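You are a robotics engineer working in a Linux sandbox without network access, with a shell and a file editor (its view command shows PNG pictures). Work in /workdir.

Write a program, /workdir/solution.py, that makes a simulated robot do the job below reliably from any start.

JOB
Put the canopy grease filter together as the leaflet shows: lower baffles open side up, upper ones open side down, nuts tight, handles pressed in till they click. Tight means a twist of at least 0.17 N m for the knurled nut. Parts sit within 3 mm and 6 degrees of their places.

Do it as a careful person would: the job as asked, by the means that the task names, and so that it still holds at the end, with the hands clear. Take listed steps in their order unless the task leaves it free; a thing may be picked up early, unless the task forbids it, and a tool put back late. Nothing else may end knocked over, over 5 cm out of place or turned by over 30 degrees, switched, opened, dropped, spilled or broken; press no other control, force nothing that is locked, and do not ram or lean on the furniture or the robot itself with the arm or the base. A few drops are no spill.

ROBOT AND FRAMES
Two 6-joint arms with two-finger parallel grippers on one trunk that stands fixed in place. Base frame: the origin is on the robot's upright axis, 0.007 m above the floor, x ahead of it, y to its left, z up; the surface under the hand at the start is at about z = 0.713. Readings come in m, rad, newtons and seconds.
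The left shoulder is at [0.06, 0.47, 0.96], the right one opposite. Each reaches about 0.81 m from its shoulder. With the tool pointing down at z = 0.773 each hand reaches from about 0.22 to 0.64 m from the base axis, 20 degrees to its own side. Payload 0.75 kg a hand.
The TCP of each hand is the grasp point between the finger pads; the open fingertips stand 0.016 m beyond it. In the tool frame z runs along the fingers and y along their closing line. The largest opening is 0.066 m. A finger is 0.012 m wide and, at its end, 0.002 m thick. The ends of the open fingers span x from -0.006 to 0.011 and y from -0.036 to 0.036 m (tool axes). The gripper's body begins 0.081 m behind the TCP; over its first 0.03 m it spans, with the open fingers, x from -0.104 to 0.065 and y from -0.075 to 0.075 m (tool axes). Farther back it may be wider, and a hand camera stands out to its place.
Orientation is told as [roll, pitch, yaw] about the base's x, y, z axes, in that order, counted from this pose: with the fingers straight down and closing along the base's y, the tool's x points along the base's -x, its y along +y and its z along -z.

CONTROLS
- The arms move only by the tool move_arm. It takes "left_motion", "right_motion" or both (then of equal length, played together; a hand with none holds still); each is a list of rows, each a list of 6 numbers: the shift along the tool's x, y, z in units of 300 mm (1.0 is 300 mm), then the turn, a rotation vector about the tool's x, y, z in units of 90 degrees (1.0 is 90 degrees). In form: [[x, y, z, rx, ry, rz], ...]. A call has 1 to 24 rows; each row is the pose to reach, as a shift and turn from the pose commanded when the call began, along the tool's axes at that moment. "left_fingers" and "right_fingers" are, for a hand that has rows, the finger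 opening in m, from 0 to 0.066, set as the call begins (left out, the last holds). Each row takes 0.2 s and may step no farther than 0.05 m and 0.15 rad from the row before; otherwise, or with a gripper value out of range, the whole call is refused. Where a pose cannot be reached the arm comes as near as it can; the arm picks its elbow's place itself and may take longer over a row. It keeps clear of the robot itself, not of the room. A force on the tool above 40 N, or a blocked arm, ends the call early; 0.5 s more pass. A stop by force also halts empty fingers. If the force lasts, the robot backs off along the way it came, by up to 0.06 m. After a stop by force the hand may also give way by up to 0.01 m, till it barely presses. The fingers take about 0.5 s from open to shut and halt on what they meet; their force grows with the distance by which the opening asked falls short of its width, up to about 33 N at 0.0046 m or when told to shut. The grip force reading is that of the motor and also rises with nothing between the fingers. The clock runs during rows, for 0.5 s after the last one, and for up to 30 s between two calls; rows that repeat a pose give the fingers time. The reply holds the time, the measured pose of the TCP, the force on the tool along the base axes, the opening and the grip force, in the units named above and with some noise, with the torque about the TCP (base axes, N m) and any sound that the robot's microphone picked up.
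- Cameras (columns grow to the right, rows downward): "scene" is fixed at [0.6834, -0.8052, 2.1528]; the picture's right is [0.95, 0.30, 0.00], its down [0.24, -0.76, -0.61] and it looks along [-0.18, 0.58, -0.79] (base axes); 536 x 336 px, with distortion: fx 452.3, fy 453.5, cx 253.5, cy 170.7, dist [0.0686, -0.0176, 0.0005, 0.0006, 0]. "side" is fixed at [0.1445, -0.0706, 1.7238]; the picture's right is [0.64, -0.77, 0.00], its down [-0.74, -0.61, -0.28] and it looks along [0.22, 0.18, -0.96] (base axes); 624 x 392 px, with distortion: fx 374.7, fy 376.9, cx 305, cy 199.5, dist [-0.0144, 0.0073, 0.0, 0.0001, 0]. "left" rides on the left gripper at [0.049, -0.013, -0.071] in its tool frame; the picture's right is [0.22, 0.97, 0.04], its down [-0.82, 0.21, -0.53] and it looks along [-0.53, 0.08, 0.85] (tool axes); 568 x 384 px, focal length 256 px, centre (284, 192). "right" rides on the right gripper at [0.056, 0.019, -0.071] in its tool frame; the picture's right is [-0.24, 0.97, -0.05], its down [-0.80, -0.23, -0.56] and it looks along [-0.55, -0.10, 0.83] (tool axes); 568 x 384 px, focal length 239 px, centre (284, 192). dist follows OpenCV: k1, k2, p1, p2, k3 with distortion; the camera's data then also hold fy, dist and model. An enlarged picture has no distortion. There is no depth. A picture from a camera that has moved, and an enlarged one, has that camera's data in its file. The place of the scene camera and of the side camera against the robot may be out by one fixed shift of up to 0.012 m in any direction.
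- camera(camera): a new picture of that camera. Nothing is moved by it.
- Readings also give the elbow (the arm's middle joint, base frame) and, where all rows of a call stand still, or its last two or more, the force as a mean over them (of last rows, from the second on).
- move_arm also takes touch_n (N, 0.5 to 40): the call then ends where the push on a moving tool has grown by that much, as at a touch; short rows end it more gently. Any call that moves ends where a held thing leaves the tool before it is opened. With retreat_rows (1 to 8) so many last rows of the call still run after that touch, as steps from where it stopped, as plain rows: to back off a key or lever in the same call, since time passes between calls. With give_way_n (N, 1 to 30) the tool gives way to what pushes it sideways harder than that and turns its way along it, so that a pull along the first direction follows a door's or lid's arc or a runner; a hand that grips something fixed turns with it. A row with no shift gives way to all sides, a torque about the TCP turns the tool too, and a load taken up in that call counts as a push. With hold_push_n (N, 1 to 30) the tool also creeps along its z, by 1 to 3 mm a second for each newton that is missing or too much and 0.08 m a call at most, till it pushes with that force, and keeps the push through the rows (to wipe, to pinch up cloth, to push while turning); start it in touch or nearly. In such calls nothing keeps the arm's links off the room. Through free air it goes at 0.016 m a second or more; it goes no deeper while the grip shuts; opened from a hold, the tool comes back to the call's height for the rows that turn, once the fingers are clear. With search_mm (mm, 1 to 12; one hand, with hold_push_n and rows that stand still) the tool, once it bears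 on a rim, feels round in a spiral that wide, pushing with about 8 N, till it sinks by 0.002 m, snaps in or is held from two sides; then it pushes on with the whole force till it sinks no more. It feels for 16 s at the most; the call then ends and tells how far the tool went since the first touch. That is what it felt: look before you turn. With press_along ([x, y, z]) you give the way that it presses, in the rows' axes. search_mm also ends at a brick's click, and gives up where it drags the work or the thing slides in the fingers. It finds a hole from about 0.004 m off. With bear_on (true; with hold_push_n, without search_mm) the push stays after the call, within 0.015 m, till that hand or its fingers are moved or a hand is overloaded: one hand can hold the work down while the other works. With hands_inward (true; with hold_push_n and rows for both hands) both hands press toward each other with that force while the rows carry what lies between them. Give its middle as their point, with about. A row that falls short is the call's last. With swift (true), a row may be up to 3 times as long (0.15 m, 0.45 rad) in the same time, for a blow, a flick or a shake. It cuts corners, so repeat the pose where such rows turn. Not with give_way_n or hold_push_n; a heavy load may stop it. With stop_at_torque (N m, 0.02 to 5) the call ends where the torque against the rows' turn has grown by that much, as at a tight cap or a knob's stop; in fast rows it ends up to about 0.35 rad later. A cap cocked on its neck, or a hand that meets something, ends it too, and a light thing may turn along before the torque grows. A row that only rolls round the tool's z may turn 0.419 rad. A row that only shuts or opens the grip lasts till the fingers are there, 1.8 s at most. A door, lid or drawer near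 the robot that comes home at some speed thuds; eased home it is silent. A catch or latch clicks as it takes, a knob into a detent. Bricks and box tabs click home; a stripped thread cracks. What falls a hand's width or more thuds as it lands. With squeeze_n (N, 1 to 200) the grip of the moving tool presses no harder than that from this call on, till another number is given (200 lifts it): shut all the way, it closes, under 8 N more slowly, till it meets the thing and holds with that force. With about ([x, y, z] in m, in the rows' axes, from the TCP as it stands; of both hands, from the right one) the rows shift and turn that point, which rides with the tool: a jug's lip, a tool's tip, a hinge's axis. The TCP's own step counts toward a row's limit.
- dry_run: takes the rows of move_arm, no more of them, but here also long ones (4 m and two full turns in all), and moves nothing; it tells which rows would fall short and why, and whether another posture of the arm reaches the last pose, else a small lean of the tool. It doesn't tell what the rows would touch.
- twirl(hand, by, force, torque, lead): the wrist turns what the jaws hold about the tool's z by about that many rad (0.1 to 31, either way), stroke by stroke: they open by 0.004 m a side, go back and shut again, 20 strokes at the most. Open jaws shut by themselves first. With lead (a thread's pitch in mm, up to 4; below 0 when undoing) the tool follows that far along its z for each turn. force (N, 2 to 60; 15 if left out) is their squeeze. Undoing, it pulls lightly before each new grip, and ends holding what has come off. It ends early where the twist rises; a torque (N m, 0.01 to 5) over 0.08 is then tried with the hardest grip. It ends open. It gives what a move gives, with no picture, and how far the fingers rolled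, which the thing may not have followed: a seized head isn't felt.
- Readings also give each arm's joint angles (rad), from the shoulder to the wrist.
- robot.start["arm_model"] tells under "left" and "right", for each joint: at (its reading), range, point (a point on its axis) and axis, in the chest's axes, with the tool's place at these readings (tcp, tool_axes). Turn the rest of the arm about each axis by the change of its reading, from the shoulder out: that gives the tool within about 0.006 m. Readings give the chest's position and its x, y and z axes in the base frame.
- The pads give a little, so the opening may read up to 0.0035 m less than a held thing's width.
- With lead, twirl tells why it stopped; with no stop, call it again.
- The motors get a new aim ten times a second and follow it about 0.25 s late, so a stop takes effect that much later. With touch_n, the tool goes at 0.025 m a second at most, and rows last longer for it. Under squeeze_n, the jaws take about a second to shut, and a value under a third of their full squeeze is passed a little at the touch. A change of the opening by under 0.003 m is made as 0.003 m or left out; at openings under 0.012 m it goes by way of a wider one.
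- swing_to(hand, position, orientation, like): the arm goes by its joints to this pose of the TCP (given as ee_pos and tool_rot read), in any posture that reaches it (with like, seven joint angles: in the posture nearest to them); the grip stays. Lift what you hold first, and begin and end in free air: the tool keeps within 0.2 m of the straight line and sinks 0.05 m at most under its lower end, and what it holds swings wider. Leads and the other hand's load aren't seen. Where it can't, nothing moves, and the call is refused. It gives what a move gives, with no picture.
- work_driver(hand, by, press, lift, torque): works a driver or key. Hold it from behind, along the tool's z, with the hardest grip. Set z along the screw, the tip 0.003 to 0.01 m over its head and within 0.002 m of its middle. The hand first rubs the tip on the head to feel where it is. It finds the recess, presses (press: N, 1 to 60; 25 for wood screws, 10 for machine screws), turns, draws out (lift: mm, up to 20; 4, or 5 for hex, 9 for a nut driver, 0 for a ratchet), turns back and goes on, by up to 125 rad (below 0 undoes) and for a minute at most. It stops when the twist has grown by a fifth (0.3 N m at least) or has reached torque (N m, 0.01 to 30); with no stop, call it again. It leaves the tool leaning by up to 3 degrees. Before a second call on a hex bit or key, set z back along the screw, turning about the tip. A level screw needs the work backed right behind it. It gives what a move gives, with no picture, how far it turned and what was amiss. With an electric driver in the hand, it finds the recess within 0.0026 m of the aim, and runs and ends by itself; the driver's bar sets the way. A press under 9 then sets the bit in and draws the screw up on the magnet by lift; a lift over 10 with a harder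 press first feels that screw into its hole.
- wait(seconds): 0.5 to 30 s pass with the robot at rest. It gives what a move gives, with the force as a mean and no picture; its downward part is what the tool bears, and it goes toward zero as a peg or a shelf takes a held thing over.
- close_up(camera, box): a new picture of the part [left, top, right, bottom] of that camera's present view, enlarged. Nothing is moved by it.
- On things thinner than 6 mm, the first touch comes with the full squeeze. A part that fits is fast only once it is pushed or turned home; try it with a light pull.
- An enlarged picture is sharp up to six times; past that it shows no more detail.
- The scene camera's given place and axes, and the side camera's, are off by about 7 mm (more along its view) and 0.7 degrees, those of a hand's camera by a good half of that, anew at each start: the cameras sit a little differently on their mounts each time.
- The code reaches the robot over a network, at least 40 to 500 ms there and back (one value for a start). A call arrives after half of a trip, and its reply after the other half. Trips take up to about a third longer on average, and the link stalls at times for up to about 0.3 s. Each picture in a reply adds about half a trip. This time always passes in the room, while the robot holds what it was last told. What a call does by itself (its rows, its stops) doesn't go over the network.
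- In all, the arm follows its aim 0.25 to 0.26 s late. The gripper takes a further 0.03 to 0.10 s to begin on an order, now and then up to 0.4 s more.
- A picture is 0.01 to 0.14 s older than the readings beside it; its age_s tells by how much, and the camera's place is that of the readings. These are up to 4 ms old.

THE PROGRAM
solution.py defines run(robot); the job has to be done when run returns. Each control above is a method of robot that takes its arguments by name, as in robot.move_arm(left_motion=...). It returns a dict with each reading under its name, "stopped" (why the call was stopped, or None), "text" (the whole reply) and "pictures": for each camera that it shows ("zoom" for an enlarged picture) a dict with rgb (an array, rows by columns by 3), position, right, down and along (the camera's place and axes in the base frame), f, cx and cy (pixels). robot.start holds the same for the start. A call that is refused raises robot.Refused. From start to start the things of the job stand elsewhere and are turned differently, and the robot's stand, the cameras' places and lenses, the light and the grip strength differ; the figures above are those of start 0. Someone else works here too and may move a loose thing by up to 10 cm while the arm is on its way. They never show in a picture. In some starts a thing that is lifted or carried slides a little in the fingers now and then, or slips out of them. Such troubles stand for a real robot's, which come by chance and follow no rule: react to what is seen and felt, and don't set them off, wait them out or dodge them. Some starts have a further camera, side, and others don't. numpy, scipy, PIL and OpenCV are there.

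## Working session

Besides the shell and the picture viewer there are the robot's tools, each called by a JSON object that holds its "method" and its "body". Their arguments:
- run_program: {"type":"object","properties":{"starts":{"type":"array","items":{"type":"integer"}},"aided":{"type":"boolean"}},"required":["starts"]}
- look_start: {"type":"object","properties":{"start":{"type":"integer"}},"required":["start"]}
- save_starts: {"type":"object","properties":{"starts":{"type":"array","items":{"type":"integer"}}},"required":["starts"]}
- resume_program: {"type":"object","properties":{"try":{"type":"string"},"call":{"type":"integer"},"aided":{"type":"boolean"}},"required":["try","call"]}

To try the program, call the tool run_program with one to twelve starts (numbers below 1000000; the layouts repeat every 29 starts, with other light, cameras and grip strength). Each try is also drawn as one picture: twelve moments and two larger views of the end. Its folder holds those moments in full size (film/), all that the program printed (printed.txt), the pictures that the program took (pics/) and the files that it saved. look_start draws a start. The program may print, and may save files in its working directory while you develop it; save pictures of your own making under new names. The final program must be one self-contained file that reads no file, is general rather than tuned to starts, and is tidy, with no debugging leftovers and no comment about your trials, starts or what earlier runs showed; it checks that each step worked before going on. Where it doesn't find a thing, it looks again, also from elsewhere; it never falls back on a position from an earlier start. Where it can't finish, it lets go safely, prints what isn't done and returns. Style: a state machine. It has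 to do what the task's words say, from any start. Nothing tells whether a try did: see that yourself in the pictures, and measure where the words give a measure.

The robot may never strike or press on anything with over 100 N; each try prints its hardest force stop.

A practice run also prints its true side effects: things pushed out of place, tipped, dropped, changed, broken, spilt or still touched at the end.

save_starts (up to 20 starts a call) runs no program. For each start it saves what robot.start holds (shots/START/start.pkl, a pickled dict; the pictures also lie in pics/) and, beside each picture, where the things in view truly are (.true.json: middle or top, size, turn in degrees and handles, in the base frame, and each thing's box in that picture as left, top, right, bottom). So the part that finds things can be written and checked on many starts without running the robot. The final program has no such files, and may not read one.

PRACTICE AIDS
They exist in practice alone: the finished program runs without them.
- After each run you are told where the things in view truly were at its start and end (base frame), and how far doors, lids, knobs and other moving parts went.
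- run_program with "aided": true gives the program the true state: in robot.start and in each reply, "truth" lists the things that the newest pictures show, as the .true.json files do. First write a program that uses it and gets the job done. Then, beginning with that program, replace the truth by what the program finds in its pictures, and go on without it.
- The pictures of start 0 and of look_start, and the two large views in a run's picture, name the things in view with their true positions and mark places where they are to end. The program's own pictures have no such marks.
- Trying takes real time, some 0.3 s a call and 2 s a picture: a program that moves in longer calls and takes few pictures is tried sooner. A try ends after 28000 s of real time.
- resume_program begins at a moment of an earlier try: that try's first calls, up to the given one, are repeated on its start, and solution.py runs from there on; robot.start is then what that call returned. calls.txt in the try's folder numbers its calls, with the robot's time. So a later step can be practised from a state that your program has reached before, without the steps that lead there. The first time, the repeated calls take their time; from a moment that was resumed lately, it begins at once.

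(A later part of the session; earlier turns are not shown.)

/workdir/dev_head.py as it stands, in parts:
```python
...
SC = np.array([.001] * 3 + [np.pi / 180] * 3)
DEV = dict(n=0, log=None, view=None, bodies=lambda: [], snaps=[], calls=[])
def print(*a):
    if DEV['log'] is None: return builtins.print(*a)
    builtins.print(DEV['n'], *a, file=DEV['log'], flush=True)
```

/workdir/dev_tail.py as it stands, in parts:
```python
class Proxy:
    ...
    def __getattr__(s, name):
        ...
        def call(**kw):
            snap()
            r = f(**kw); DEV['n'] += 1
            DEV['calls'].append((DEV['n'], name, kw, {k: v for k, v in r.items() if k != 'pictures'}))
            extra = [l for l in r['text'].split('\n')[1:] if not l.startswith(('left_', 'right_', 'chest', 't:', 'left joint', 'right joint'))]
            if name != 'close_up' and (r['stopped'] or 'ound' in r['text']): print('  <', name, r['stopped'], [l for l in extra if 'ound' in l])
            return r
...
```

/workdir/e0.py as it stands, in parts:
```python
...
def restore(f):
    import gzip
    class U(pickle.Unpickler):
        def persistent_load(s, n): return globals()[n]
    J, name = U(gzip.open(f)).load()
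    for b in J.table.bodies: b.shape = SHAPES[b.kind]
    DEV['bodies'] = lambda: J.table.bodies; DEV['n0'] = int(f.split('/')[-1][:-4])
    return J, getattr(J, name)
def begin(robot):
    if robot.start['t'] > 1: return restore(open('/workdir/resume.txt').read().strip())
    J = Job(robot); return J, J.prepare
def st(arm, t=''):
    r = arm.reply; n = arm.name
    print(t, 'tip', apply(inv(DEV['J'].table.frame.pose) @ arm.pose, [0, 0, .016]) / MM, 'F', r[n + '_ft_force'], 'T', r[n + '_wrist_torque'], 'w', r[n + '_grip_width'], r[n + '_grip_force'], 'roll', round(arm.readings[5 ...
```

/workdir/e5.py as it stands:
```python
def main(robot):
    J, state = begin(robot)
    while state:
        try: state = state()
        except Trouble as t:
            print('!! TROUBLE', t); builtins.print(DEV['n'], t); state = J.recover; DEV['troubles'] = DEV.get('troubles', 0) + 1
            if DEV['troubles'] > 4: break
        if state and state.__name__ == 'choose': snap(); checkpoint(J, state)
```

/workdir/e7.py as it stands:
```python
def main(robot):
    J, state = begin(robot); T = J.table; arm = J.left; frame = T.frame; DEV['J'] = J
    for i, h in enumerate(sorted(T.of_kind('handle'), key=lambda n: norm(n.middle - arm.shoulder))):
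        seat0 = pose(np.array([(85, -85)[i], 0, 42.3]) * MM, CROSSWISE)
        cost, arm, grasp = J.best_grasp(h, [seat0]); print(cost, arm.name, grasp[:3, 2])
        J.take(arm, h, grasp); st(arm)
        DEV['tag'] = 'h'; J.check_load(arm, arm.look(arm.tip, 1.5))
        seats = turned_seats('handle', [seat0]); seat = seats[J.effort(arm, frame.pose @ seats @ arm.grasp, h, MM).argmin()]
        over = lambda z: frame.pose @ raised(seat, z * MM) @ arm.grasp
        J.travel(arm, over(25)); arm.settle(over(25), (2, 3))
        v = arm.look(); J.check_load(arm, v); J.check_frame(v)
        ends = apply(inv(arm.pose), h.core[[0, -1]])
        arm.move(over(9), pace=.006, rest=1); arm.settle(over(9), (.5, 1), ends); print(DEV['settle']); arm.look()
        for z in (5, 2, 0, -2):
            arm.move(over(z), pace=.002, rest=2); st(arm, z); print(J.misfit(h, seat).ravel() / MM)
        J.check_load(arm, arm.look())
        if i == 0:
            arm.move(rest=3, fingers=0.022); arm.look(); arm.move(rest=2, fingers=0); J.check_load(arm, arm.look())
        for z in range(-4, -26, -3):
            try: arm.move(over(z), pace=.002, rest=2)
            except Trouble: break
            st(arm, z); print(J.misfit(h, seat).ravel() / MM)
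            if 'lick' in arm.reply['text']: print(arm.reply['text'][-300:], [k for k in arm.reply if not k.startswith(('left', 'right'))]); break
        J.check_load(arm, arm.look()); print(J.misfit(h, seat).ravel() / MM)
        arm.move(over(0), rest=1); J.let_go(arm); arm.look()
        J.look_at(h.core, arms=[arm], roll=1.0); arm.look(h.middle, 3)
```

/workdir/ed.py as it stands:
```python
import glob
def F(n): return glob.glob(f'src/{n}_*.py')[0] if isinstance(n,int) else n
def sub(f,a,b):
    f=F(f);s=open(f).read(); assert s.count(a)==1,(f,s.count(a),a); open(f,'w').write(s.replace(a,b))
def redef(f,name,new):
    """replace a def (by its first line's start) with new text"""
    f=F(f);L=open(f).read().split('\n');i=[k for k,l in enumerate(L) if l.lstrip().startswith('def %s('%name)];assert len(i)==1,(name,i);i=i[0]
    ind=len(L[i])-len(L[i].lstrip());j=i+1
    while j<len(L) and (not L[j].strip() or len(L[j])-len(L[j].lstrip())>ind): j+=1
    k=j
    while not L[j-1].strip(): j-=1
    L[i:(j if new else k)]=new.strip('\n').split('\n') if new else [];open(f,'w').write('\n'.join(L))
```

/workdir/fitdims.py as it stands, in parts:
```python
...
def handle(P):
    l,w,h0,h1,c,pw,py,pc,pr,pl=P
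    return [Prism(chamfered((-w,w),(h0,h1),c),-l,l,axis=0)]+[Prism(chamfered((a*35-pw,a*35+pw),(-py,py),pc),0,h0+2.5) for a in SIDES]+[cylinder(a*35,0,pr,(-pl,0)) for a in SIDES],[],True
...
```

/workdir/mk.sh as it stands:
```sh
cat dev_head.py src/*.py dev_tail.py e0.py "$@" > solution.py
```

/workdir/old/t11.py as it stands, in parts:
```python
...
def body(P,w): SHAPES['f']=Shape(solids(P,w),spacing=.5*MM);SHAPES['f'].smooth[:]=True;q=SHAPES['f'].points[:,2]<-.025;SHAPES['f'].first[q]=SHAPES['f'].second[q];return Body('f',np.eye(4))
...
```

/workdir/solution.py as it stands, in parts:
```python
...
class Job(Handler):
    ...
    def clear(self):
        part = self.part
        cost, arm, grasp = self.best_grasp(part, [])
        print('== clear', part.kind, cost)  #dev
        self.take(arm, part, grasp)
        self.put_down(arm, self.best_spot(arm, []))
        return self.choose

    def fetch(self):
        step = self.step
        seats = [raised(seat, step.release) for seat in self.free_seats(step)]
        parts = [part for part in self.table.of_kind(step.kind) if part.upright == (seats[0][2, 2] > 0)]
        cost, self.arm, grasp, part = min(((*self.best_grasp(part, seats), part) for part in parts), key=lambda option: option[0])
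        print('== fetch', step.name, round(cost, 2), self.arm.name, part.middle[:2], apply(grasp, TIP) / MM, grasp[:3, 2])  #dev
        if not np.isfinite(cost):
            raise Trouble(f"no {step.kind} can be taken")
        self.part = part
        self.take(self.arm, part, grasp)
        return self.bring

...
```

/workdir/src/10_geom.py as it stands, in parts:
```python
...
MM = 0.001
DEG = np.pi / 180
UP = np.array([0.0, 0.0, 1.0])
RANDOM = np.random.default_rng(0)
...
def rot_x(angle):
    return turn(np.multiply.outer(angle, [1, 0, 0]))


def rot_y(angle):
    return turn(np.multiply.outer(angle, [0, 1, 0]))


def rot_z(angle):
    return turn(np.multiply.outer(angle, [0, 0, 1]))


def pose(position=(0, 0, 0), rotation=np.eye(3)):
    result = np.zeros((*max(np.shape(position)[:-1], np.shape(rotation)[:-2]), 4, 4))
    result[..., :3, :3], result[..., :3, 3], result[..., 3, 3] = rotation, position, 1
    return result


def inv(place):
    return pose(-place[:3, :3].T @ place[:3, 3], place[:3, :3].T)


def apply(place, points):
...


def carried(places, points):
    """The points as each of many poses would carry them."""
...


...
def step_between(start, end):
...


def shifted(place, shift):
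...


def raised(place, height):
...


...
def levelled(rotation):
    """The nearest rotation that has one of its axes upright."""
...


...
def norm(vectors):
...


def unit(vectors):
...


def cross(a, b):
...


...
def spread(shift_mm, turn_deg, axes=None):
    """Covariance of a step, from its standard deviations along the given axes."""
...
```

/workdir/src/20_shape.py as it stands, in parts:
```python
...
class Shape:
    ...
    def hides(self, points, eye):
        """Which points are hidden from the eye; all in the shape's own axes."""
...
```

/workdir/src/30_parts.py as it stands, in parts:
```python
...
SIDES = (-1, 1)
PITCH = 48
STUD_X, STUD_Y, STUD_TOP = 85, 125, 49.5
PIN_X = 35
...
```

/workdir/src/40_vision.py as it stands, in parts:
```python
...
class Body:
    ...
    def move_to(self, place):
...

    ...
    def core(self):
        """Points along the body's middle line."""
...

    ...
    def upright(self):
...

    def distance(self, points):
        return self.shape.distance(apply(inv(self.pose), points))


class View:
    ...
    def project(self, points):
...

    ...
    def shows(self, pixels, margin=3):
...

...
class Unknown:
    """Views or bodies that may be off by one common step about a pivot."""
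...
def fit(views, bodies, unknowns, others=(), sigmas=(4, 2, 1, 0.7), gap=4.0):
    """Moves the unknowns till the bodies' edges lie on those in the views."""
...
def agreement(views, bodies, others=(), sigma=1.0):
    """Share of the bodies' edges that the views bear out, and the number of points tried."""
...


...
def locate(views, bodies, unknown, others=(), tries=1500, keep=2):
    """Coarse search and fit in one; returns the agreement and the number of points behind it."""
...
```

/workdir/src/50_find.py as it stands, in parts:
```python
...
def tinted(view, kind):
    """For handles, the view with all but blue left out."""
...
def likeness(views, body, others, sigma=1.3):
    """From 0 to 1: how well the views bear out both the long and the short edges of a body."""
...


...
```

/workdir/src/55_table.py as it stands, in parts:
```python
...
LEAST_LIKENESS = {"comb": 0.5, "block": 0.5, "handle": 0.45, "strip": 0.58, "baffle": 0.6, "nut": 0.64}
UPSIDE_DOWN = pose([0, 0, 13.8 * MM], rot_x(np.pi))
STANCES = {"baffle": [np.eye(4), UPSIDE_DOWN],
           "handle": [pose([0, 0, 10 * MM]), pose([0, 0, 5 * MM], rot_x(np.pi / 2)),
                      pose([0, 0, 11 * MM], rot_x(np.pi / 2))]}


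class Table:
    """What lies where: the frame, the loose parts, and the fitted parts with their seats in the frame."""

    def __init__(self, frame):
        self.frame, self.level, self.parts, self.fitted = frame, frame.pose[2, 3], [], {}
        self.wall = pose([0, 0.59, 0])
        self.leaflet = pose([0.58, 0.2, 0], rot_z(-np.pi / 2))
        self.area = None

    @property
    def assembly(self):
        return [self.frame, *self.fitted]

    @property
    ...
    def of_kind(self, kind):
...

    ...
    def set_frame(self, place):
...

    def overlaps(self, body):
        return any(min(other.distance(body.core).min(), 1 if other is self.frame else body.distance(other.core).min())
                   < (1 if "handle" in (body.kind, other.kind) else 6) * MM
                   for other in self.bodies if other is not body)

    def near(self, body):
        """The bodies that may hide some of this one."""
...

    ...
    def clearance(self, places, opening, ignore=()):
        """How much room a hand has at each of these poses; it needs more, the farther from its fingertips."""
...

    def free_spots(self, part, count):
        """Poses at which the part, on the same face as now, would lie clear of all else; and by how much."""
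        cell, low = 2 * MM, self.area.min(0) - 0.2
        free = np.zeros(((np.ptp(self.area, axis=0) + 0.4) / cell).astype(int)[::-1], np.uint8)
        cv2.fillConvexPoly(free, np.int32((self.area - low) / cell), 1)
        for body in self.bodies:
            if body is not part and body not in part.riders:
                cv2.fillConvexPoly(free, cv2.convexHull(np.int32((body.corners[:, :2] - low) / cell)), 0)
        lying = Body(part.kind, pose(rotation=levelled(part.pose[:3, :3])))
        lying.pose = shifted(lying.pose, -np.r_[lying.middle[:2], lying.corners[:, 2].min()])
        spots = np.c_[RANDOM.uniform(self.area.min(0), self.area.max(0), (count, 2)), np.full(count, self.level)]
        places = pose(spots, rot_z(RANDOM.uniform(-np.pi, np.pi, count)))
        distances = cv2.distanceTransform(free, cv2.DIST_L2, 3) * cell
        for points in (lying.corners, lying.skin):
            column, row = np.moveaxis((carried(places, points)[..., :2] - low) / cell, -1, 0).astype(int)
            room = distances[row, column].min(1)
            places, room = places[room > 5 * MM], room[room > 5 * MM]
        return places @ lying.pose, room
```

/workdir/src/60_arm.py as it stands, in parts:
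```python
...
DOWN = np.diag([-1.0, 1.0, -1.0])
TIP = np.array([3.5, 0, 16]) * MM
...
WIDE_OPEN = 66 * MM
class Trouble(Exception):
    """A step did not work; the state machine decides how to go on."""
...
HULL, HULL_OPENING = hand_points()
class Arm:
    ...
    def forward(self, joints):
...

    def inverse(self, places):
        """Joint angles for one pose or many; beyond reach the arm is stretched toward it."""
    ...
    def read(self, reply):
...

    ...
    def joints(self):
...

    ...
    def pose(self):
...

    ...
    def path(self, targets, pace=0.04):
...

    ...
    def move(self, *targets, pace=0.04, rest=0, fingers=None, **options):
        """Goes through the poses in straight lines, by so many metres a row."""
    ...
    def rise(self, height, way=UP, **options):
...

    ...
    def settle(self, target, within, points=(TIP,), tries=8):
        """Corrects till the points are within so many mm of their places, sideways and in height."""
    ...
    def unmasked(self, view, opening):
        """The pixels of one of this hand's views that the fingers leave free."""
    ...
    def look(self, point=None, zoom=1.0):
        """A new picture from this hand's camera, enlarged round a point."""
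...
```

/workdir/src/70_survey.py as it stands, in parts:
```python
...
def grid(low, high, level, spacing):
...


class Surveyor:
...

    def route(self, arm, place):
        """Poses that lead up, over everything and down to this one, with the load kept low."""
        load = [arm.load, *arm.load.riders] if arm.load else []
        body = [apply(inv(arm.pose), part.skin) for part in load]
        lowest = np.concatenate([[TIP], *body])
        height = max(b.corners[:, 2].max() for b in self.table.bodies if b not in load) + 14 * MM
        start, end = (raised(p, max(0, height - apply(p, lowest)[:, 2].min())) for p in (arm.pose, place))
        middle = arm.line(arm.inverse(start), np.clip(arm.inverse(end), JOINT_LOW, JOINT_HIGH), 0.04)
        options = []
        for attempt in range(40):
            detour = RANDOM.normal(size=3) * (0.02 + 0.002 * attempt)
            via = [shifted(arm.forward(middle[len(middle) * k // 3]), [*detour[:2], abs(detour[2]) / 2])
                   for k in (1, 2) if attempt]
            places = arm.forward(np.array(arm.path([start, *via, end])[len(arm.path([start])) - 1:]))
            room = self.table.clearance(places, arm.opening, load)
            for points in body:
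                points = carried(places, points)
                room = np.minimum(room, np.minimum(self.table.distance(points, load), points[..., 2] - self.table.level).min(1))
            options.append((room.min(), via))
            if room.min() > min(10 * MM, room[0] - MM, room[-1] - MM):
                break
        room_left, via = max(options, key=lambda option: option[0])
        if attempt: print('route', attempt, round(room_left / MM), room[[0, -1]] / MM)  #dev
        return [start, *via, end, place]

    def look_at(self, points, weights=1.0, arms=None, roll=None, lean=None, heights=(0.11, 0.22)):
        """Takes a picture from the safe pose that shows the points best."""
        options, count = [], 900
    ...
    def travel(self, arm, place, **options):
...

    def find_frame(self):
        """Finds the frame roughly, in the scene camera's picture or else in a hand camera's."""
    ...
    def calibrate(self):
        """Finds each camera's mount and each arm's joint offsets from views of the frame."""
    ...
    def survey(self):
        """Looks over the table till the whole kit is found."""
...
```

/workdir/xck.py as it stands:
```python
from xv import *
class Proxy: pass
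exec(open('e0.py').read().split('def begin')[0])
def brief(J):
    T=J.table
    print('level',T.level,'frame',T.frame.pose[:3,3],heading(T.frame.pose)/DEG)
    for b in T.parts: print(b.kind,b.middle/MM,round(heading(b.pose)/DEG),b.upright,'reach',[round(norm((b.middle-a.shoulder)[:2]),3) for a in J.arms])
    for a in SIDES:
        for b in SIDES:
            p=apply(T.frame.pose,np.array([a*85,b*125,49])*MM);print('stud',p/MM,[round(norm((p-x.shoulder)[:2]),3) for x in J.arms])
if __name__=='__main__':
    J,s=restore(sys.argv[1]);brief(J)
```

```bash
cd /workdir && python - <<'E'
from ed import *
s=open(F(30)).read()
s+='''
UPSIDE_DOWN = pose([0, 0, 13.8 * MM], rot_x(np.pi))


def seat_at(x, y, z, degrees=0):
    return pose(np.array([x, y, z]) * MM, rot_z(degrees * DEG))


# The leaflet's steps. A part meets its guides at the entry height over its seat, and is held down to the release height.
Step = collections.namedtuple("Step", "name kind seats entry release")
STEPS = [
    Step("lower baffles", "baffle", [seat_at(0, k * PITCH, 2) for k in range(-2, 3)], 26 * MM, 2 * MM),
    Step("combs", "comb", [seat_at(a * STUD_X, 0, 16, 90) for a in SIDES], 34 * MM, 6 * MM),
    Step("upper baffles", "baffle", [seat_at(0, (k + 0.5) * PITCH, 20.5) @ UPSIDE_DOWN for k in range(-2, 2)], 14 * MM, 0),
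    Step("clamp strips", "strip", [seat_at(a * STUD_X, 0, 34.5, 90) for a in SIDES], 15.5 * MM, MM),
    Step("nuts", "nut", [seat_at(a * STUD_X, b * STUD_Y, 42.5) for a in SIDES for b in SIDES], 9 * MM, 8 * MM),
    Step("handles", "handle", [seat_at(a * STUD_X, 0, 42.5, 90) for a in SIDES], 7 * MM, 3 * MM),
]
'''
open(F(30),'w').write(s)
sub(55,'UPSIDE_DOWN = pose([0, 0, 13.8 * MM], rot_x(np.pi))\n','')
E
cat > src/75_plan.py <<'E'


# ---------------------------------------------------------------------------
# Choosing grasps. A grasp is the pose of the tool in the axes of the part.
# ---------------------------------------------------------------------------

# For each kind, in mm: where along it the fingertips may go, and how far below its top.
GRIPS = {"baffle": ((0, -10, 10, -22, 22), (10, 5)), "comb": ((0,), (10, 6)), "strip": ((0, -10, 10, -20, 20), (7,)),
         "nut": ((0,), (9,)), "handle": ((0,), (10,)), "block": ((0, -15, 15), (8,))}
PITCHES = (0, -10, 10, -20, 20, -28, 28, -35, 35, -41, 41)
ROLLS = (0, -8, 8, -15, 15, -21, 21)


def face_up(part):
    """The axis of a part that is nearest to upright."""
    if part.kind == "nut" and abs(part.pose[2, 2]) < 0.7:
        return np.eye(3)[1]
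    return np.round(levelled(part.pose[:3, :3])[2])


def width_in(part, grasp):
    """How far apart the fingers stay in this grasp."""
    if part.kind == "handle":
        return 10 * MM
    return (part.shape.high - part.shape.low)[np.abs(grasp[:3, 1]).argmax()]


def grasps_for(part):
    """Grasps from above across the part's width, and what each costs."""
    offsets, depths = GRIPS[part.kind]
    up = face_up(part)
    disc = part.kind == "nut" and up[2] != 0
    yaws = np.arange(0, 360, 15 if disc else 180)
    offset, depth, *angles = np.array(list(itertools.product(offsets, depths, yaws, PITCHES, ROLLS))).T
    yaw, pitch, roll = np.array(angles) * DEG
    cost = (offset / 15) ** 2 + 0.1 * (max(depths) - depth) + 2 * pitch ** 2 + 40 * roll ** 2
    axes = np.c_[[1, 0, 0], cross(up, np.eye(3)[0]), up]
    low, high = part.shape.bulk[0]
    _, width, height = np.abs((high - low) @ axes) / MM
    slant, skew = np.abs(np.sin([pitch, roll]))
    depth = np.minimum(depth + width / 2 * skew, height - 1 - 5 * slant - (width / 2 + 2) * skew)
    tips = np.c_[offset, 0 * offset, height / 2 - depth] * MM
    grasps = pose((low + high) / 2, axes) @ pose(tips, rot_z(yaw) @ rot_x(roll) @ rot_y(pitch) @ DOWN)
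    holds = depth + 4 * slant - width / 2 * skew > 1.9
    grasps, cost = grasps[holds] @ pose(-TIP * [not disc, 1, 1]), cost[holds]
    if part.kind == "handle" and up[1] != 0:
        more = post_grasps(up)
        return np.r_[grasps, more], np.r_[cost, np.zeros(len(more))]
    return grasps, cost


def post_grasps(up):
    """Grasps on the posts of a lying handle that lean over its bar, so that the hand can stand it up."""
    grasps = []
    for side, lean in itertools.product(SIDES, np.array([30, 33, 36, 39]) * DEG):
        along = -np.cos(lean) * up - np.sin(lean) * UP
        ahead = np.sin(lean) * up - np.cos(lean) * UP
        tip = np.array([side * PIN_X, 0, 12 - 16 * lean]) * MM - MM * up
        grasps.append(pose(tip, np.c_[ahead, cross(along, ahead), along]) @ pose(-TIP))
    return np.array(grasps)


def turned_seats(kind, seats):
    """Each seat in all the turns in which the part fits it."""
    turns = pose(rotation=rot_z(np.arange(0, 360, 45 if kind == "nut" else 180) * DEG))
    return np.concatenate([seat @ turns for seat in seats])


class Planner(Surveyor):
    def effort(self, arm, places, part, least=3 * MM, ignore=()):
        """What it costs to have the hand on a part at each of these poses; infinite where it can't be."""
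        leeway = arm.leeway(places.reshape(-1, 4, 4)).reshape(places.shape[:-2])
        cost = np.where(leeway > 0.02, np.maximum(0, 1 - leeway / 0.25), np.inf)
        if least is not None and np.isfinite(cost).any():
            width = arm.opening if arm.load else width_in(part, grasps_for(part)[0][0])
            room = self.table.clearance(places[np.isfinite(cost)], width, [*self.with_riders(part), *ignore])
            cost[np.isfinite(cost)] += np.where(room > least, 3 * np.maximum(0, 1 - room / (11 * MM)), np.inf)
        return cost

    def with_riders(self, part):
        """The part, and for the block the handles that stand in it."""
        return [part] + [handle for handle in self.table.of_kind("handle") if part.kind == "block"
                         and handle.upright and part.distance(handle.core).max() < 25 * MM]

    def can_turn(self, arm, seats):
        """Whether the hand can turn right round on nuts at each of these poses."""
        tools = pose(seats[:, None, :3, 3] + 19 * MM * UP, rot_z(np.arange(12) * np.pi / 6) @ DOWN)
        able = arm.leeway(tools.reshape(-1, 4, 4)).reshape(-1, 12).max(1) > 0.12
        able[able] = self.table.room(carried(tools[able], HULL + 0.035 * HULL_OPENING)).min((1, 2)) > 8 * MM
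        return able

    def seat_efforts(self, arm, part, grasps, seats):
        """For each of the seats and each grasp, what it costs to bring the part there."""
        table = self.table
        places = (table.frame.pose @ seats)[:, None] @ grasps
        if part.kind == "nut":
            centred = (grasps[:, 2, 2] < -np.cos(3.5 * DEG)) & (norm(carried(grasps, [TIP * UP])[:, 0, :2]) < 1.8 * MM)
            return np.where(self.can_turn(arm, table.frame.pose @ seats)[:, None] & centred, 0, np.inf)
        cost = np.full(places.shape[:2], np.inf)
        handiest = np.argsort(self.effort(arm, places, part, None), 0, "stable")[:max(2, 400 // len(grasps))]
        handiest = handiest, np.arange(len(grasps))
        cost[handiest] = self.effort(arm, places[handiest], part, MM, [b for b in table.fitted if b.kind == "strip"])
        return cost

    def best_grasp(self, part, seats=()):
        """The cost, arm and grasp to take a part with; one that doesn't reach a seat costs more."""
        grasps, cost = grasps_for(part)
        options = []
        for arm in self.arms:
            total = cost + self.effort(arm, part.pose @ grasps, part)
            usable = np.isfinite(total)
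            if len(seats) and usable.any():
                total[usable] += np.minimum(self.seat_efforts(arm, part, grasps[usable], seats).min(0) + cost[usable], 7)
            options.append((total.min(), arm, grasps[total.argmin()]))
        return min(options, key=lambda option: option[0])

    def best_spot(self, arm, seats=(), up=None):
        """Where to put the load down: close by, and so that a hand can take it on to a seat."""
        part = arm.load
        spots, room = self.table.free_spots(part, face_up(part) if up is None else up)
        cost = self.effort(arm, spots @ arm.grasp, part, None) if len(spots) else np.zeros(0)
        if not np.isfinite(cost).any():
            raise Trouble(f"there is no room to put the {part.kind} down")
        spots, room = spots[np.isfinite(cost)][:600], room[np.isfinite(cost)][:600]
        cost = self.effort(arm, spots @ arm.grasp, part) + 3 * norm(spots[:, :3, 3] - part.pose[:3, 3])
        cost += 2 * np.maximum(0, 1 - room / (18 * MM)) + 0.1 * np.abs(arm.inverse(spots @ arm.grasp) - arm.joints).max(1)
        if len(seats):
            grasps, onward = grasps_for(part)
            options = []
            for taker in self.arms:
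                total = 2 * onward + self.seat_efforts(taker, part, grasps, seats).min(0)
                best = np.argsort(total)[:12]
                places = spots[:, None] @ grasps[best]
                pick = (self.effort(taker, places, part, None) + total[best]).argmin(1)
                options.append(self.effort(taker, places[np.arange(len(spots)), pick], part) + total[best][pick])
            cost += np.minimum(np.min(options, 0), 10 + 30 * norm(spots[:, :3, 3] - self.table.frame.middle))
        if not np.isfinite(cost.min()):
            raise Trouble(f"there is no room to put the {part.kind} down")
        print('spot', len(spots), round(cost.min(), 2), spots[cost.argmin(), :2, 3])  #dev
        return spots[cost.argmin()]

    def best_pull(self, seats):
        """The arm, grasp on an upper baffle and shift that bring these studs in reach, and what is in the way."""
        table = self.table
        baffle = min((b for b in table.fitted if not b.upright), key=lambda b: norm(b.middle - table.frame.middle))
        grasps, cost = grasps_for(baffle)
        grasps, cost = grasps[cost < 0.6], cost[cost < 0.6]
        shifts = grid((-0.2, -0.25), (0.1, 0.25), 0, 0.01)
        for seat in table.frame.pose @ seats:
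            shifts = shifts[np.any([self.can_turn(arm, pose(seat[:3, 3] + shifts + 0.015 * unit(seat[:3, 3] - arm.shoulder)))
                                    for arm in self.arms], 0)]
        shifts = shifts[table.room(table.frame.corners + shifts[:, None]).min(1) > 0.02]
        if not len(shifts):
            raise Trouble("the studs can't be brought in reach")
        swept = np.linspace(0.1, 1, 10)[:, None, None] * shifts[:, None, None]
        struck = np.array([table.beside_frame(part.skin - swept).min((1, 2)) < np.minimum(8 * MM, table.beside_frame(part.skin).min())
                           for part in table.parts])
        total = np.array([self.effort(arm, pose(shifts)[:, None] @ baffle.pose @ grasps, baffle, None)
                          + self.effort(arm, baffle.pose @ grasps, baffle) + cost for arm in self.arms])
        total += (20 * norm(shifts) + 2 * struck.sum(0))[:, None]
        if not np.isfinite(total.min()):
            raise Trouble("no hand can pull the frame")
        arm, shift, grasp = np.unravel_index(total.argmin(), total.shape)
        return self.arms[arm], baffle, grasps[grasp], shifts[shift], list(itertools.compress(table.parts, struck[:, shift]))
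E
python - <<'E'
from ed import *
sub(55,'''    def free_spots(self, part, count):
        """Poses at which the part, on the same face as now, would lie clear of all else; and by how much."""
        cell, low''','''    def free_spots(self, part, up, count=40000):
        """Poses at which the part, with this direction of it upright, would lie clear of all else; and by how much."""
        cell, low''')
sub(55,'''        lying = Body(part.kind, pose(rotation=levelled(part.pose[:3, :3])))
''','''        lying = Body(part.kind, pose(rotation=rot_x(np.arctan2(up[1], up[2]))))
''')
sub(55,'''    def overlaps(''','''    def beside_frame(self, points):
        """How far points lie beside the frame, seen from above; below zero over it."""
        return (np.abs(apply(inv(self.frame.pose), points)) - self.frame.shape.high)[..., :2].max(-1)

    def overlaps(''')
sub(10,'''    result = np.zeros((*max(np.shape(position)[:-1], np.shape(rotation)[:-2]), 4, 4))''','''    result = np.zeros((*np.broadcast_shapes(np.shape(position)[:-1], np.shape(rotation)[:-2]), 4, 4))''')
redef(70,'route','''
    def route(self, arm, place):
        """Poses that lead up, over everything and down to this one, with the load kept low."""
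        table, load = self.table, [arm.load, *arm.load.riders] if arm.load else []
        skin = np.concatenate([[TIP], *(apply(inv(arm.pose), part.skin) for part in load)])
        highest = max(body.corners[:, 2].max() for body in table.bodies if body not in load)
        options = []
        for attempt in range(-3 if load else 0, 40):
            height = highest + 15 * MM + 11 * MM * min(attempt, 0)
            start, end = (raised(p, max(0, height - apply(p, skin)[:, 2].min())) for p in (arm.pose, place))
            middle = arm.forward(np.array(arm.path([start, end])[len(arm.path([start])):]))
            detour = RANDOM.normal(size=3) * (0.02 + 0.002 * attempt)
            via = [shifted(middle[len(middle) * k // 3], [*detour[:2], abs(detour[2]) / 2]) for k in (1, 2) if attempt > 0]
            if load and arm.load.kind == "nut" and table.fitted and attempt <= 0:
                corners = table.way_round(start[:3, 3], end[:3, 3])
                via = [pose([*corner[:2], start[2, 3]], middle[len(middle) * (k + 1) // (len(corners) + 1), :3, :3])
                       for k, corner in enumerate(corners)]
            places = arm.forward(np.array(arm.path([start, *via, end], 0.015)[len(arm.path([start], 0.015)) - 1:]))
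            points = carried(places, skin)
            room = np.minimum(table.distance(points, load), points[..., 2] - table.level).min(1)
            room = np.minimum(room, table.clearance(places, arm.opening, load))
            options.append((room.min(), [start, *via, end, place]))
            if room.min() > (13 * MM if attempt < 0 else min(10 * MM, room[0] - MM, room[-1] - MM)):
                return options[-1][1]
        print('route', round(max(o[0] for o in options) / MM), room[[0, -1]] / MM)  #dev
        return max(options, key=lambda option: option[0])[1]
''')
sub(55,'''    def overlaps(''','''    def way_round(self, start, end):
        """The corners by which to go round the frame instead of over it."""
        corners = apply(self.frame.pose, np.array([(-1, -1, 0), (1, -1, 0), (1, 1, 0), (-1, 1, 0)]) * (self.frame.shape.high + 0.025))
        ways = [list(way) for count in range(4) for way in itertools.permutations(corners, count)]

        def cost(way):
            points = np.linspace([start, *way], [*way, end], 30)
            risk = 1 + 8 * (self.beside_frame(points) < 0.012).mean(0)
            return (risk * norm((points[-1] - points[0])[:, :2])).sum()

        return min(ways, key=cost)

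    def overlaps(''')
E
cat > src/80_handle.py <<'E'


# ---------------------------------------------------------------------------
# Handling one part: taking it and putting it down.
# ---------------------------------------------------------------------------

class Handler(Planner):
    def confirm(self, part, view):
        """Refines where a part lies; tells whether it is there at all."""
        before, others = part.pose, self.table.near(part)
        flat = abs(part.corners[:, 2].min() - self.table.level) < 2 * MM and np.abs(part.pose[2, :3]).max() > 0.9995
        doubt = spread([2.5, 2.5, 0.6], [0.3, 0.3, 1.5]) if flat else spread([2, 2, 1], [2, 1, 2], part.pose[:3, :3])
        locate([tinted(view, part.kind)], [part], Unknown(part, doubt, part.middle), others, 500)
        share = likeness([view], part, others)
        print('confirm', part.kind, round(share, 2), step_between(before, part.pose) / SC)  #dev
        if share < 0.42:
            part.pose = before
        return share >= 0.42

    def grip(self, arm, part, grasp):
        width = width_in(part, grasp)
        self.travel(arm, raised(part.pose @ grasp, 45 * MM * abs((part.pose @ grasp)[2, 2]) ** 2), fingers=WIDE_OPEN)
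        DEV['tag'] = 'pick'  #dev
        if not self.confirm(part, arm.look()):
            raise Trouble(f"the {part.kind} is not where it was")
        place = part.pose @ grasp
        room = self.table.clearance(place, width, self.with_riders(part))
        gap = np.clip(room / 2, 1.5 * MM, min(6 * MM, (WIDE_OPEN - width) / 2))
        above = raised(place, part.top_near(apply(place, TIP)) - apply(place, TIP)[2] + 8 * MM)
        arm.move(above, pace=0.012, rest=1, fingers=width + 2 * gap)
        arm.settle(above, (min(gap / MM / 2, 1 if part.kind == "nut" else 2), 3))
        a = DEV['settle']  #dev
        arm.move(place, pace=0.006, rest=1)
        arm.settle(place, (1 if part.kind in ("nut", "handle") else 3, 1), tries=3)
        arm.move(rest=1, fingers=0)
        print('take', arm.name, part.kind, 'room', round(room / MM, 1), a, DEV['settle'], 'w', arm.opening / MM, arm.reply[arm.name + '_grip_force'], step_between(place, arm.pose) / SC)  #dev
        if not -4.5 * MM < arm.opening - width < 2.5 * MM:
            arm.move(rest=1, fingers=arm.opening + 2 * gap)
            raise Trouble(f"the {part.kind} is not between the fingers")
        across = place[:3, 1]
        arm.grasp = inv(shifted(part.pose, across * (across @ (arm.tip - apply(place, TIP))))) @ arm.pose

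    def take(self, arm, part, grasp):
        self.grip(arm, part, grasp)
        part.riders = {rider: inv(part.pose) @ rider.pose for rider in self.with_riders(part)[1:]}
        arm.load, arm.sounds = part, []
        arm.rise(25 * MM)
        self.check_load(arm, arm.look())

    def check_load(self, arm, view):
        """Finds how the part sits in the fingers: as before, unless the view clearly shows that it slid."""
        part, before, results = arm.load, arm.grasp, []
        for handicap, doubt in ((0, spread([1, 0.3, 0.4], [0.5, 0.4, 0.3], arm.pose[:3, :3])),
                                (0.06, spread([3, 0.4, 2.5], [3, 4, 1], arm.pose[:3, :3]))):
            part.pose = arm.pose @ inv(before)
            share, _ = locate([tinted(view, part.kind)], [part], Unknown(part, doubt, arm.tip), part.riders, 800)
            results.append((share - handicap, part.pose))
            if share > 0.85:
                break
        share, place = max(results, key=lambda result: result[0])
        part.move_to(place)
        arm.grasp = inv(place) @ arm.pose
        print('load', np.array([r[0] for r in results]), _, step_between(np.eye(4), before @ inv(arm.grasp)) / SC)  #dev
        if share < 0.35:
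            raise Trouble(f"the {part.kind} does not show in the fingers")

    def let_go(self, arm):
        arm.load = None
        arm.move(rest=2, fingers=arm.opening + 10 * MM)
        arm.rise(35 * MM, -arm.pose[:3, 2])

    def put_down(self, arm, spot):
        part = arm.load
        self.travel(arm, raised(spot @ arm.grasp, 14 * MM))
        DEV['tag'] = 'put'  #dev
        self.check_load(arm, arm.look())
        arm.settle(raised(spot @ arm.grasp, 12 * MM), (3, 2.5))
        arm.move(spot @ arm.grasp, pace=0.005, rest=1)
        arm.settle(spot @ arm.grasp, (5, 2), tries=1)
        part.move_to(pose([*part.pose[:2, 3], spot[2, 3]], spot[:3, :3]))
        self.let_go(arm)
E
cat > src/85_fit.py <<'E'


# ---------------------------------------------------------------------------
# Fitting one part into the frame.
# ---------------------------------------------------------------------------

FULL_ROLL = 2.8
TIGHT = 0.3


class Fitter(Handler):
    def check_frame(self, view, guide=None, doubt=spread([2.5, 2.5, 0.7], [0.2, 0.2, 0.9])):
        """Finds where the assembly stands as seen from this view, and most exactly the guide in it."""
        table = self.table
        unknown = Unknown(table.assembly, doubt)
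        share, count = locate([view], table.assembly, unknown, table.parts, 500)
        fine = Unknown(table.assembly, spread(0.5, [0.1, 0.1, 0.2]))
        fit([view], [guide or table.frame], [fine], table.bodies, (2, 1, 0.7))
        print('frame', round(share, 2), count, unknown.total / SC, fine.total / SC, np.array(agreement([view], [guide or table.frame], table.bodies)))  #dev
        if share < 0.42 or count < 60:
            raise Trouble("the frame is not where it was")

    def misfit(self, part, seat):
        """For each end of a part, how far it is from its seat, along the frame's axes."""
        ends = np.outer(SIDES, [part.shape.high[0], 0, 0])
        return apply(inv(self.table.frame.pose) @ part.pose, ends) - apply(seat, ends)

    def look_past(self, arm, place, targets):
        """Goes to the pose nearest to this one from which the load hides none of one of these groups of points."""
        shifts = grid((-0.13, -0.13), (0.13, 0.13), 0, 0.015)
        lens = copy.copy(arm.lens)
        lens.pose, lens.free = place @ arm.mount, arm.unmasked(arm.lens, arm.opening)
        back = arm.grasp @ inv(place)
        points = targets - shifts[:, None, None]
        seen = lens.shows(lens.project(points), 25)
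        seen &= ~arm.load.shape.hides(apply(back, points.reshape(-1, 3)), apply(back, lens.pose[:3, 3])).reshape(seen.shape)
        cost = (20 * (1 - seen.mean(2)) + 30 * norm(points - lens.pose[:3, 3]).mean(2)).min(1) + 20 * norm(shifts)
        cost += self.effort(arm, pose(shifts) @ place, arm.load, 8 * MM)
        cost[self.table.room(apply(inv(back), arm.load.shape.corners) + shifts[:, None]).min(1) < 10 * MM] = np.inf
        self.travel(arm, shifted(place, shifts[cost.argmin()] * np.isfinite(cost.min())))
        DEV['tag'] = 'past'  #dev
        return arm.look()

    def line_up(self, arm, seat, within, guide=None, doubt=spread([0.6, 0.6, 0.4], [0.1, 0.1, 0.25])):
        """Brings the load exactly to this pose in the frame."""
        frame = self.table.frame
        DEV['tag'] = 'over'  #dev
        view = arm.look()
        self.check_load(arm, view)
        self.check_frame(view, guide, doubt)
        arm.move(frame.pose @ seat @ arm.grasp, pace=0.006, rest=1)
        arm.settle(frame.pose @ seat @ arm.grasp, (within, 1.2), apply(inv(arm.pose), arm.load.core[[0, -1]]))

    def lower(self, arm, seat, *way):
        """Takes the load through these poses in the frame; tells how far over the seat its higher end stays."""
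        arm.move(*self.table.frame.pose @ way @ arm.grasp, pace=0.003, rest=1)
        print('lower', DEV['settle'], self.misfit(arm.load, seat).ravel() / MM, arm.push)  #dev
        DEV['tag'] = 'in'  #dev
        self.check_load(arm, arm.look())
        print('   in', self.misfit(arm.load, seat).ravel() / MM)  #dev
        return self.misfit(arm.load, seat)[:, 2].max()

    def lay_baffle(self, arm, seat, step):
        """Dips one end of the baffle between its guides, slides it to the wall and lowers the other."""
        part, frame = arm.load, self.table.frame
        half, low = part.shape.high[0], step.entry / 4
        slope = (step.entry + 7 * MM - low) / (2 * half)
        stages = [(5, step.entry + 5 * MM, slope), (5, low, slope), (-2, low, slope), (-3.5, low, 0), (0, step.release, 0)]
        ways = []
        for end in SIDES:
            hinge = pose([end * half, 0, apply(seat, part.shape.corners)[:, 2].min()])
            ways.append([hinge @ pose([-end * back * MM, 0, height], rot_y(end * tilt)) @ inv(hinge) @ seat
                         for back, height, tilt in stages])
        first, *rest = min(ways, key=lambda way: self.effort(arm, frame.pose @ way[2:3] @ arm.grasp, part, 0)[0])
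        self.travel(arm, frame.pose @ raised(first, 8 * MM) @ arm.grasp)
        for _ in range(4):
            self.line_up(arm, first, 1.3, doubt=spread([2.5, 2.5, 0.7], [0.2, 0.2, 0.9]))
            if self.lower(arm, seat, *rest) < step.release + 5 * MM:
                return
            arm.move(raised(arm.pose, step.entry), frame.pose @ raised(first, 8 * MM) @ arm.grasp, pace=0.008, rest=1)
        raise Trouble("the baffle does not go in")

    def thread_on(self, arm, seat, step):
        """Lowers a comb or strip over its two studs, or a handle's pins into their holes."""
        table, part = self.table, arm.load
        guide, span, level = table.frame, STUD_Y, step.entry
        if part.kind == "handle":
            strips = [body for body in table.fitted if body.kind == "strip"]
            guide, span, level = min(strips, key=lambda body: norm((table.fitted[body] - seat)[:3, 3])), PIN_X, 0
        marks = np.array([[(end * span + x, y, level / MM) for x in (-12, 12) for y in (-12, 0, 12)] for end in SIDES]) * MM
        probe = max(step.entry - 6 * MM, 0)
        stir = [raised(seat, probe) @ pose(0.9 * MM * np.array([np.sin(angle), np.cos(angle), 0]))
                for angle in np.arange(13) * np.pi / 3]
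        for _ in range(5):
            table.set_frame(table.frame.pose)
            above = table.frame.pose @ raised(seat, step.entry + 16 * MM) @ arm.grasp
            self.check_frame(self.look_past(arm, above, apply(table.frame.pose @ seat, marks)), guide)
            arm.move(*self.route(arm, table.frame.pose @ raised(seat, step.entry + 12 * MM) @ arm.grasp), rest=1)
            self.line_up(arm, raised(seat, step.entry + 2.5 * MM), 0.6, guide)
            if (self.lower(arm, seat, raised(seat, probe)) < step.entry - 2.5 * MM
                    or self.lower(arm, seat, *stir, raised(seat, probe)) < step.entry - 2.5 * MM):
                if probe < step.release or self.lower(arm, seat, raised(seat, step.release)) < step.release + 6 * MM:
                    return
            arm.rise(step.entry + 10 * MM - self.misfit(part, seat)[:, 2].min())
        raise Trouble(f"the {part.kind} does not go in")

    def start_nut(self, arm, seat, step):
        """Sets the nut on its stud and turns it till the thread has taken."""
        frame, nut = self.table.frame, arm.load

        def over(height):
            tool = pose(apply(frame.pose, seat[:3, 3]), DOWN)
            tool = tool @ pose(rotation=rot_z(-FULL_ROLL - arm.inverse(tool)[5]))
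            return shifted(tool, height * UP - tool[:3, :3] @ inv(arm.grasp)[:3, 3])

        self.travel(arm, over(step.entry + 24 * MM))
        for _ in range(4):
            DEV['tag'] = 'over'  #dev
            self.check_frame(arm.look())
            view = arm.look(apply(frame.pose, seat[:3, 3]) + 20 * MM * UP, 2.0)
            self.check_load(arm, view)
            self.check_frame(view, doubt=spread(0.4, 0.1))
            if not np.isfinite(self.seat_efforts(arm, nut, arm.grasp[None], seat[None]).min()):
                raise Trouble("the nut sits askew in the fingers")
            arm.move(over(step.entry + 2.5 * MM), pace=0.006, rest=1)
            arm.settle(over(step.entry + 2.5 * MM), (0.5, 1))
            a = DEV['settle']  #dev
            arm.move(over(step.entry - 4 * MM), pace=0.002, rest=2)
            before = nut.pose[2, 3]
            st(arm, ('on', a, apply(inv(frame.pose @ seat), nut.pose[:3, 3]) / MM))  #dev
            arm.roll(2 * FULL_ROLL)
            st(arm, ('sunk', (before - nut.pose[2, 3]) / MM))  #dev
            self.check_load(arm, arm.look(nut.middle, 2.0))
            if before - nut.pose[2, 3] > 0.5 * MM:
                return
            arm.roll(-2 * FULL_ROLL - 0.1)
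            arm.move(raised(arm.pose, 10 * MM), over(step.entry + 24 * MM), pace=0.005, rest=1)
        raise Trouble("the nut does not take the thread")

    def regrip_nut(self, arm, nut):
        """Opens, turns back and takes the nut again, squarely; tells how high the nut stands in the frame."""
        arm.load = None
        arm.move(raised(arm.pose, MM), rest=1, fingers=34 * MM)
        arm.roll(-FULL_ROLL - arm.joints[5])
        DEV['tag'] = 'nut'  #dev
        nut.pose = pose(nut.pose[:3, 3])
        unknown = Unknown(nut, spread([1.2, 1.2, 0.8], 0.1))
        share, _ = locate([arm.look(nut.middle, 2.0)], [nut], unknown, tries=500)
        print('nut', round(share, 2), unknown.total[:3] / MM, apply(inv(self.table.frame.pose), nut.pose[:3, 3]) / MM)  #dev
        if share < 0.4:
            raise Trouble("the nut is not on its stud")
        place = pose(nut.pose[:3, 3] + (TIP[2] + 3.5 * MM) * UP, levelled(arm.pose[:3, :3]))
        arm.settle(place, (1, 1.2), tries=3)
        arm.move(rest=1, fingers=0)
        if abs(arm.opening - 22 * MM) > 2.5 * MM:
            raise Trouble("the nut is not between the fingers")
        return nut.pose[2, 3] - self.table.level

    def tighten(self, arm, nut, seat):
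        """Runs the nut down stroke by stroke, then turns it in small steps till it is tight."""
        for _ in range(16):
            height = self.regrip_nut(arm, nut)
            held = apply(inv(arm.pose), nut.pose[:3, 3])
            arm.roll(0.3)
            if abs(arm.twist) > 0.17 or arm.roll(2 * FULL_ROLL - 0.3, stop_at_torque=0.1):
                out = [arm.twist]  #dev
                for _ in range(min(10, int((FULL_ROLL + 0.1 - arm.joints[5]) / 0.035))):
                    arm.roll(0.035)
                    out.append(arm.twist)  #dev
                    if arm.twist > TIGHT:
                        print('tight', out, (height - seat[2, 3]) / MM)  #dev
                        if height > seat[2, 3] + 4 * MM:
                            raise Trouble("the nut binds before it is down")
                        return
                print('loose', out)  #dev
            nut.pose = pose([*apply(arm.pose, held)[:2], nut.pose[2, 3] - MM])
        raise Trouble("the nut does not come tight")

    def press(self, arm):
        """Presses down harder and harder till something snaps in; tells whether it did."""
        start = place = arm.pose
        while not any("snap" in sound or "click" in sound for sound in arm.sounds):
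            if arm.push > 33 or start[2, 3] - place[2, 3] > 40 * MM:
                arm.move(start, pace=0.006)
                return False
            place = shifted(place, (start - arm.pose)[:3, 3] * [0.7, 0.7, 0] - 2.5 * MM * UP)
            arm.move(place, pace=0.002, rest=1)
            st(arm, arm.sounds)  #dev
        arm.move(raised(start, -MM), pace=0.006)
        return True
E
cat > src/90_job.py <<'E'


# ---------------------------------------------------------------------------
# The job, as a state machine. Each state is a method that returns the next.
# ---------------------------------------------------------------------------

class Job(Fitter):
    def __init__(self, robot):
        super().__init__(robot)
        self.step = self.arm = self.part = self.seat = None

    def free_seats(self, step):
        return np.array([seat for seat in step.seats
                         if all(norm(seat[:3, 3] - taken[:3, 3]) > MM for taken in self.table.fitted.values())])

    @property
    def goals(self):
        """The poses in the frame at which a part of the present step may be let go."""
        return pose(self.step.release * UP) @ turned_seats(self.step.kind, self.free_seats(self.step))

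    def prepare(self):
        self.find_frame()
        self.calibrate()
        self.survey()
        return self.choose

    def choose(self):
        table = self.table
        table.set_frame(table.frame.pose)
        self.step = next((step for step in STEPS if len(self.free_seats(step))), None)
        if self.step is None:
            return None
        strays = [part for part in table.parts if table.beside_frame(part.core).min() < 0]
        if strays:
            self.part = min(strays, key=lambda part: part.kind != "block")
            return self.clear
        if self.step.kind == "nut" and not any(self.can_turn(arm, table.frame.pose @ self.goals).any() for arm in self.arms):
            return self.pull_frame
        return self.fetch

    def clear(self):
        part = self.part
        cost, arm, grasp = self.best_grasp(part)
        print('== clear', part.kind, cost)  #dev
        if not np.isfinite(cost):
            raise Trouble(f"the {part.kind} can't be taken out of the way")
        self.take(arm, part, grasp)
        self.put_down(arm, self.best_spot(arm))
        return self.choose

    def pull_frame(self):
        table = self.table
        arm, baffle, grasp, shift, in_the_way = self.best_pull(self.free_seats(self.step))
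        print('== pull', arm.name, shift / MM, [p.kind for p in in_the_way])  #dev
        if in_the_way:
            self.part = min(in_the_way, key=lambda part: part.kind != "block")
            return self.clear
        self.part = table.frame
        self.grip(arm, baffle, grasp)
        start = arm.pose
        arm.move(shifted(start, shift - MM * UP), pace=0.006, rest=1)
        table.set_frame(arm.pose @ inv(start) @ table.frame.pose)
        self.let_go(arm)
        self.check_frame(self.look_at(table.frame.skin, arms=[arm]), doubt=spread([3, 3, 0.7], [0.2, 0.2, 3]))
        return self.choose

    def fetch(self):
        step, goals = self.step, self.goals
        parts = [part for part in self.table.of_kind(step.kind) if step.kind != "baffle" or part.upright == (goals[0, 2, 2] > 0)]
        cost, self.arm, grasp, part = min(((*self.best_grasp(part, goals), part) for part in parts), key=lambda option: option[0])
        print('== fetch', step.name, round(cost, 2), self.arm.name, part.middle[:2], apply(grasp, TIP) / MM, grasp[:3, 2])  #dev
        if not np.isfinite(cost):
            raise Trouble(f"no {step.kind} can be taken")
        self.part = part
        self.take(self.arm, part, grasp)
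        return self.bring

    def bring(self):
        arm, step, goals = self.arm, self.step, self.goals
        places = self.table.frame.pose @ goals
        cost = self.seat_efforts(arm, arm.load, arm.grasp[None], goals)[:, 0]
        cost += 0.1 * np.abs(arm.inverse(places @ arm.grasp) - arm.joints).max(1)
        cost += 3 * norm(places[:, :3, 3] - arm.tip) if step.kind == "nut" else -0.5 * norm(places[:, :3, 3] - arm.shoulder)
        if not np.isfinite(cost.min()):
            self.put_down(arm, self.best_spot(arm, goals))
            return self.choose
        self.seat = raised(goals[cost.argmin()], -step.release)
        {"baffle": self.lay_baffle, "nut": self.start_nut}.get(step.kind, self.thread_on)(arm, self.seat, step)
        return self.fasten

    def fasten(self):
        arm, part, table = self.arm, self.part, self.table
        if part.kind == "nut":
            self.tighten(arm, part, self.seat)
        if part.kind == "handle" and not self.press(arm):
            raise Trouble("the handle does not click")
        self.let_go(arm)
        table.parts.remove(part)
        table.fitted[part] = self.seat
        return self.choose

    def recover(self):
        return None
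E
python - <<'E'
from ed import *
sub(40,'''    def distance(self, points):
        return self.shape.distance(''','''    def top_near(self, point):
        skin = self.skin
        apart = np.abs((skin - point) @ self.pose[:3, 0])
        return skin[apart < apart.min() + 10 * MM, 2].max()

    def distance(self, points):
        return self.shape.distance(''')
sub('dev_tail.py',"or 'ound' in r['text']): print('  <', name, r['stopped'], [l for l in extra if 'ound' in l])","or 'heard' in r): print('  <', name, (r['stopped'] or '')[:75], r.get('heard', ''))")
sub('e0.py',"    DEV['bodies'] = lambda","    DEV['J'] = J\n    for a in J.arms: a.__dict__.setdefault('sounds', [])\n    DEV['bodies'] = lambda")
sub('e0.py',"J = Job(robot);","J = DEV['J'] = Job(robot);")
E
sh mk.sh e5.py; python -c "import solution"
```

```text
(no output)
```

{"method": "resume_program", "body": {"try": "015_start10", "call": 552}}

```text
start 10: the program ran to its end; ended at 878 s after 0 calls; force stops 0; side effects: none; picture: runs/021_start10/film.png
truly, at the start (base frame, m): 
truly, at the end (base frame, m): filter frame middle [0.435, 0.185, 0.747], turned -97.0 degrees; baffle middle [0.43, 0.137, 0.732], turned -97.0 degrees; baffle middle [0.442, 0.232, 0.732], turned 83.0 degrees; baffle middle [0.448, 0.28, 0.732], turned -98.0 degrees; baffle middle [0.423, 0.089, 0.732], turned -97.0 degrees; baffle middle [0.436, 0.184, 0.732], turned 83.0 degrees; baffle middle [0.445, 0.256, 0.751], turned 83.0 degrees; baffle middle [0.433, 0.16, 0.751], turned 83.0 degrees; baffle middle [0.439, 0.207, 0.751], turned 83.0 degrees; baffle middle [0.426, 0.112, 0.751], turned 83.0 degrees; spacer comb middle [0.519, 0.173, 0.749], turned -97.0 degrees; clamp bar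 middle [0.519, 0.174, 0.762], turned -97.0 degrees; spacer comb middle [0.35, 0.195, 0.749], turned -97.0 degrees; clamp bar middle [0.35, 0.195, 0.762], turned -97.0 degrees; filter handle middle [0.578, 0.192, 0.744], turned 94.0 degrees; filter handle middle [0.614, 0.195, 0.744], turned 94.0 degrees
rt['t'] > 1: return restore(open('/workdir/resume.txt').read().strip())
                                    ~~~~~~~^^^^^^^^^^^^^^^^^^^^^^^^^^^^^^^^^^^^^^^^^^^^
  File "solution.py", line 1997, in restore
    J, name = U(gzip.open(f)).load()
              ~~~~~~~~~~~~~~~~~~~~^^
TypeError: Step.__new__() takes 6 positional arguments but 7 were given

calls 0 real 0 cpu 0
```

```bash
cd /workdir && python - <<'E'
from ed import *
sub('e0.py',"def persistent_load(s, n): return globals()[n]","def persistent_load(s, n): return type('S', (), dict(__new__=lambda c, *a: object.__new__(c))) if n == 'Step' else globals()[n]")
E
sh mk.sh e5.py; cat > t27.py <<'E'
from xck import *
J,s=restore('runs/015_start10/ck/552.pkl')
t=time.time();print(s());print([(round(c,2),a.name) for c,a,g in (J.best_grasp(p,J.goals) for p in J.table.of_kind('nut'))],time.time()-t)
print(J.best_pull(J.free_seats(J.step))[3:],time.time()-t)
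E
python t27.py
```

```text
<bound method Job.fetch of <xv.Job object at 0x7f86bd8ed550>>
[(np.float64(8.93), 'left'), (np.float64(0.46), 'left'), (np.float64(7.54), 'left'), (np.float64(inf), 'left')] 0.07235121726989746
(array([-0.03,  0.03,  0.  ]), []) 0.49682021141052246
```

{"method": "resume_program", "body": {"try": "015_start10", "call": 552}}

```text
start 10: the program ran to its end; ended at 1309 s after 282 calls; force stops 0; side effects: none; picture: runs/022_start10/film.png
truly, at the start (base frame, m): 
truly, at the end (base frame, m): filter frame middle [0.432, 0.183, 0.747], turned -97.0 degrees; baffle middle [0.426, 0.135, 0.732], turned -97.0 degrees; baffle middle [0.436, 0.231, 0.732], turned 83.0 degrees; baffle middle [0.442, 0.278, 0.732], turned -97.0 degrees; baffle middle [0.42, 0.087, 0.732], turned -97.0 degrees; baffle middle [0.431, 0.183, 0.732], turned 83.0 degrees; baffle middle [0.439, 0.254, 0.751], turned 83.0 degrees; baffle middle [0.428, 0.158, 0.751], turned 83.0 degrees; baffle middle [0.434, 0.206, 0.751], turned 83.0 degrees; baffle middle [0.424, 0.111, 0.751], turned 83.0 degrees; spacer comb middle [0.515, 0.173, 0.749], turned -96.0 degrees; clamp bar middle [0.516, 0.173, 0.762], turned -97.0 degrees; spacer comb middle [0.347, 0.193, 0.749], turned -96.0 degrees; clamp bar middle [0.347, 0.193, 0.762], turned -97.0 degrees; filter handle middle [0.578, 0.192, 0.744], turned 94.0 degrees; filter handle middle [0.614, 0.195, 0.744], turned 94.0 degrees
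282 the baffle is not where it was
calls 282 real 735 cpu 5
```

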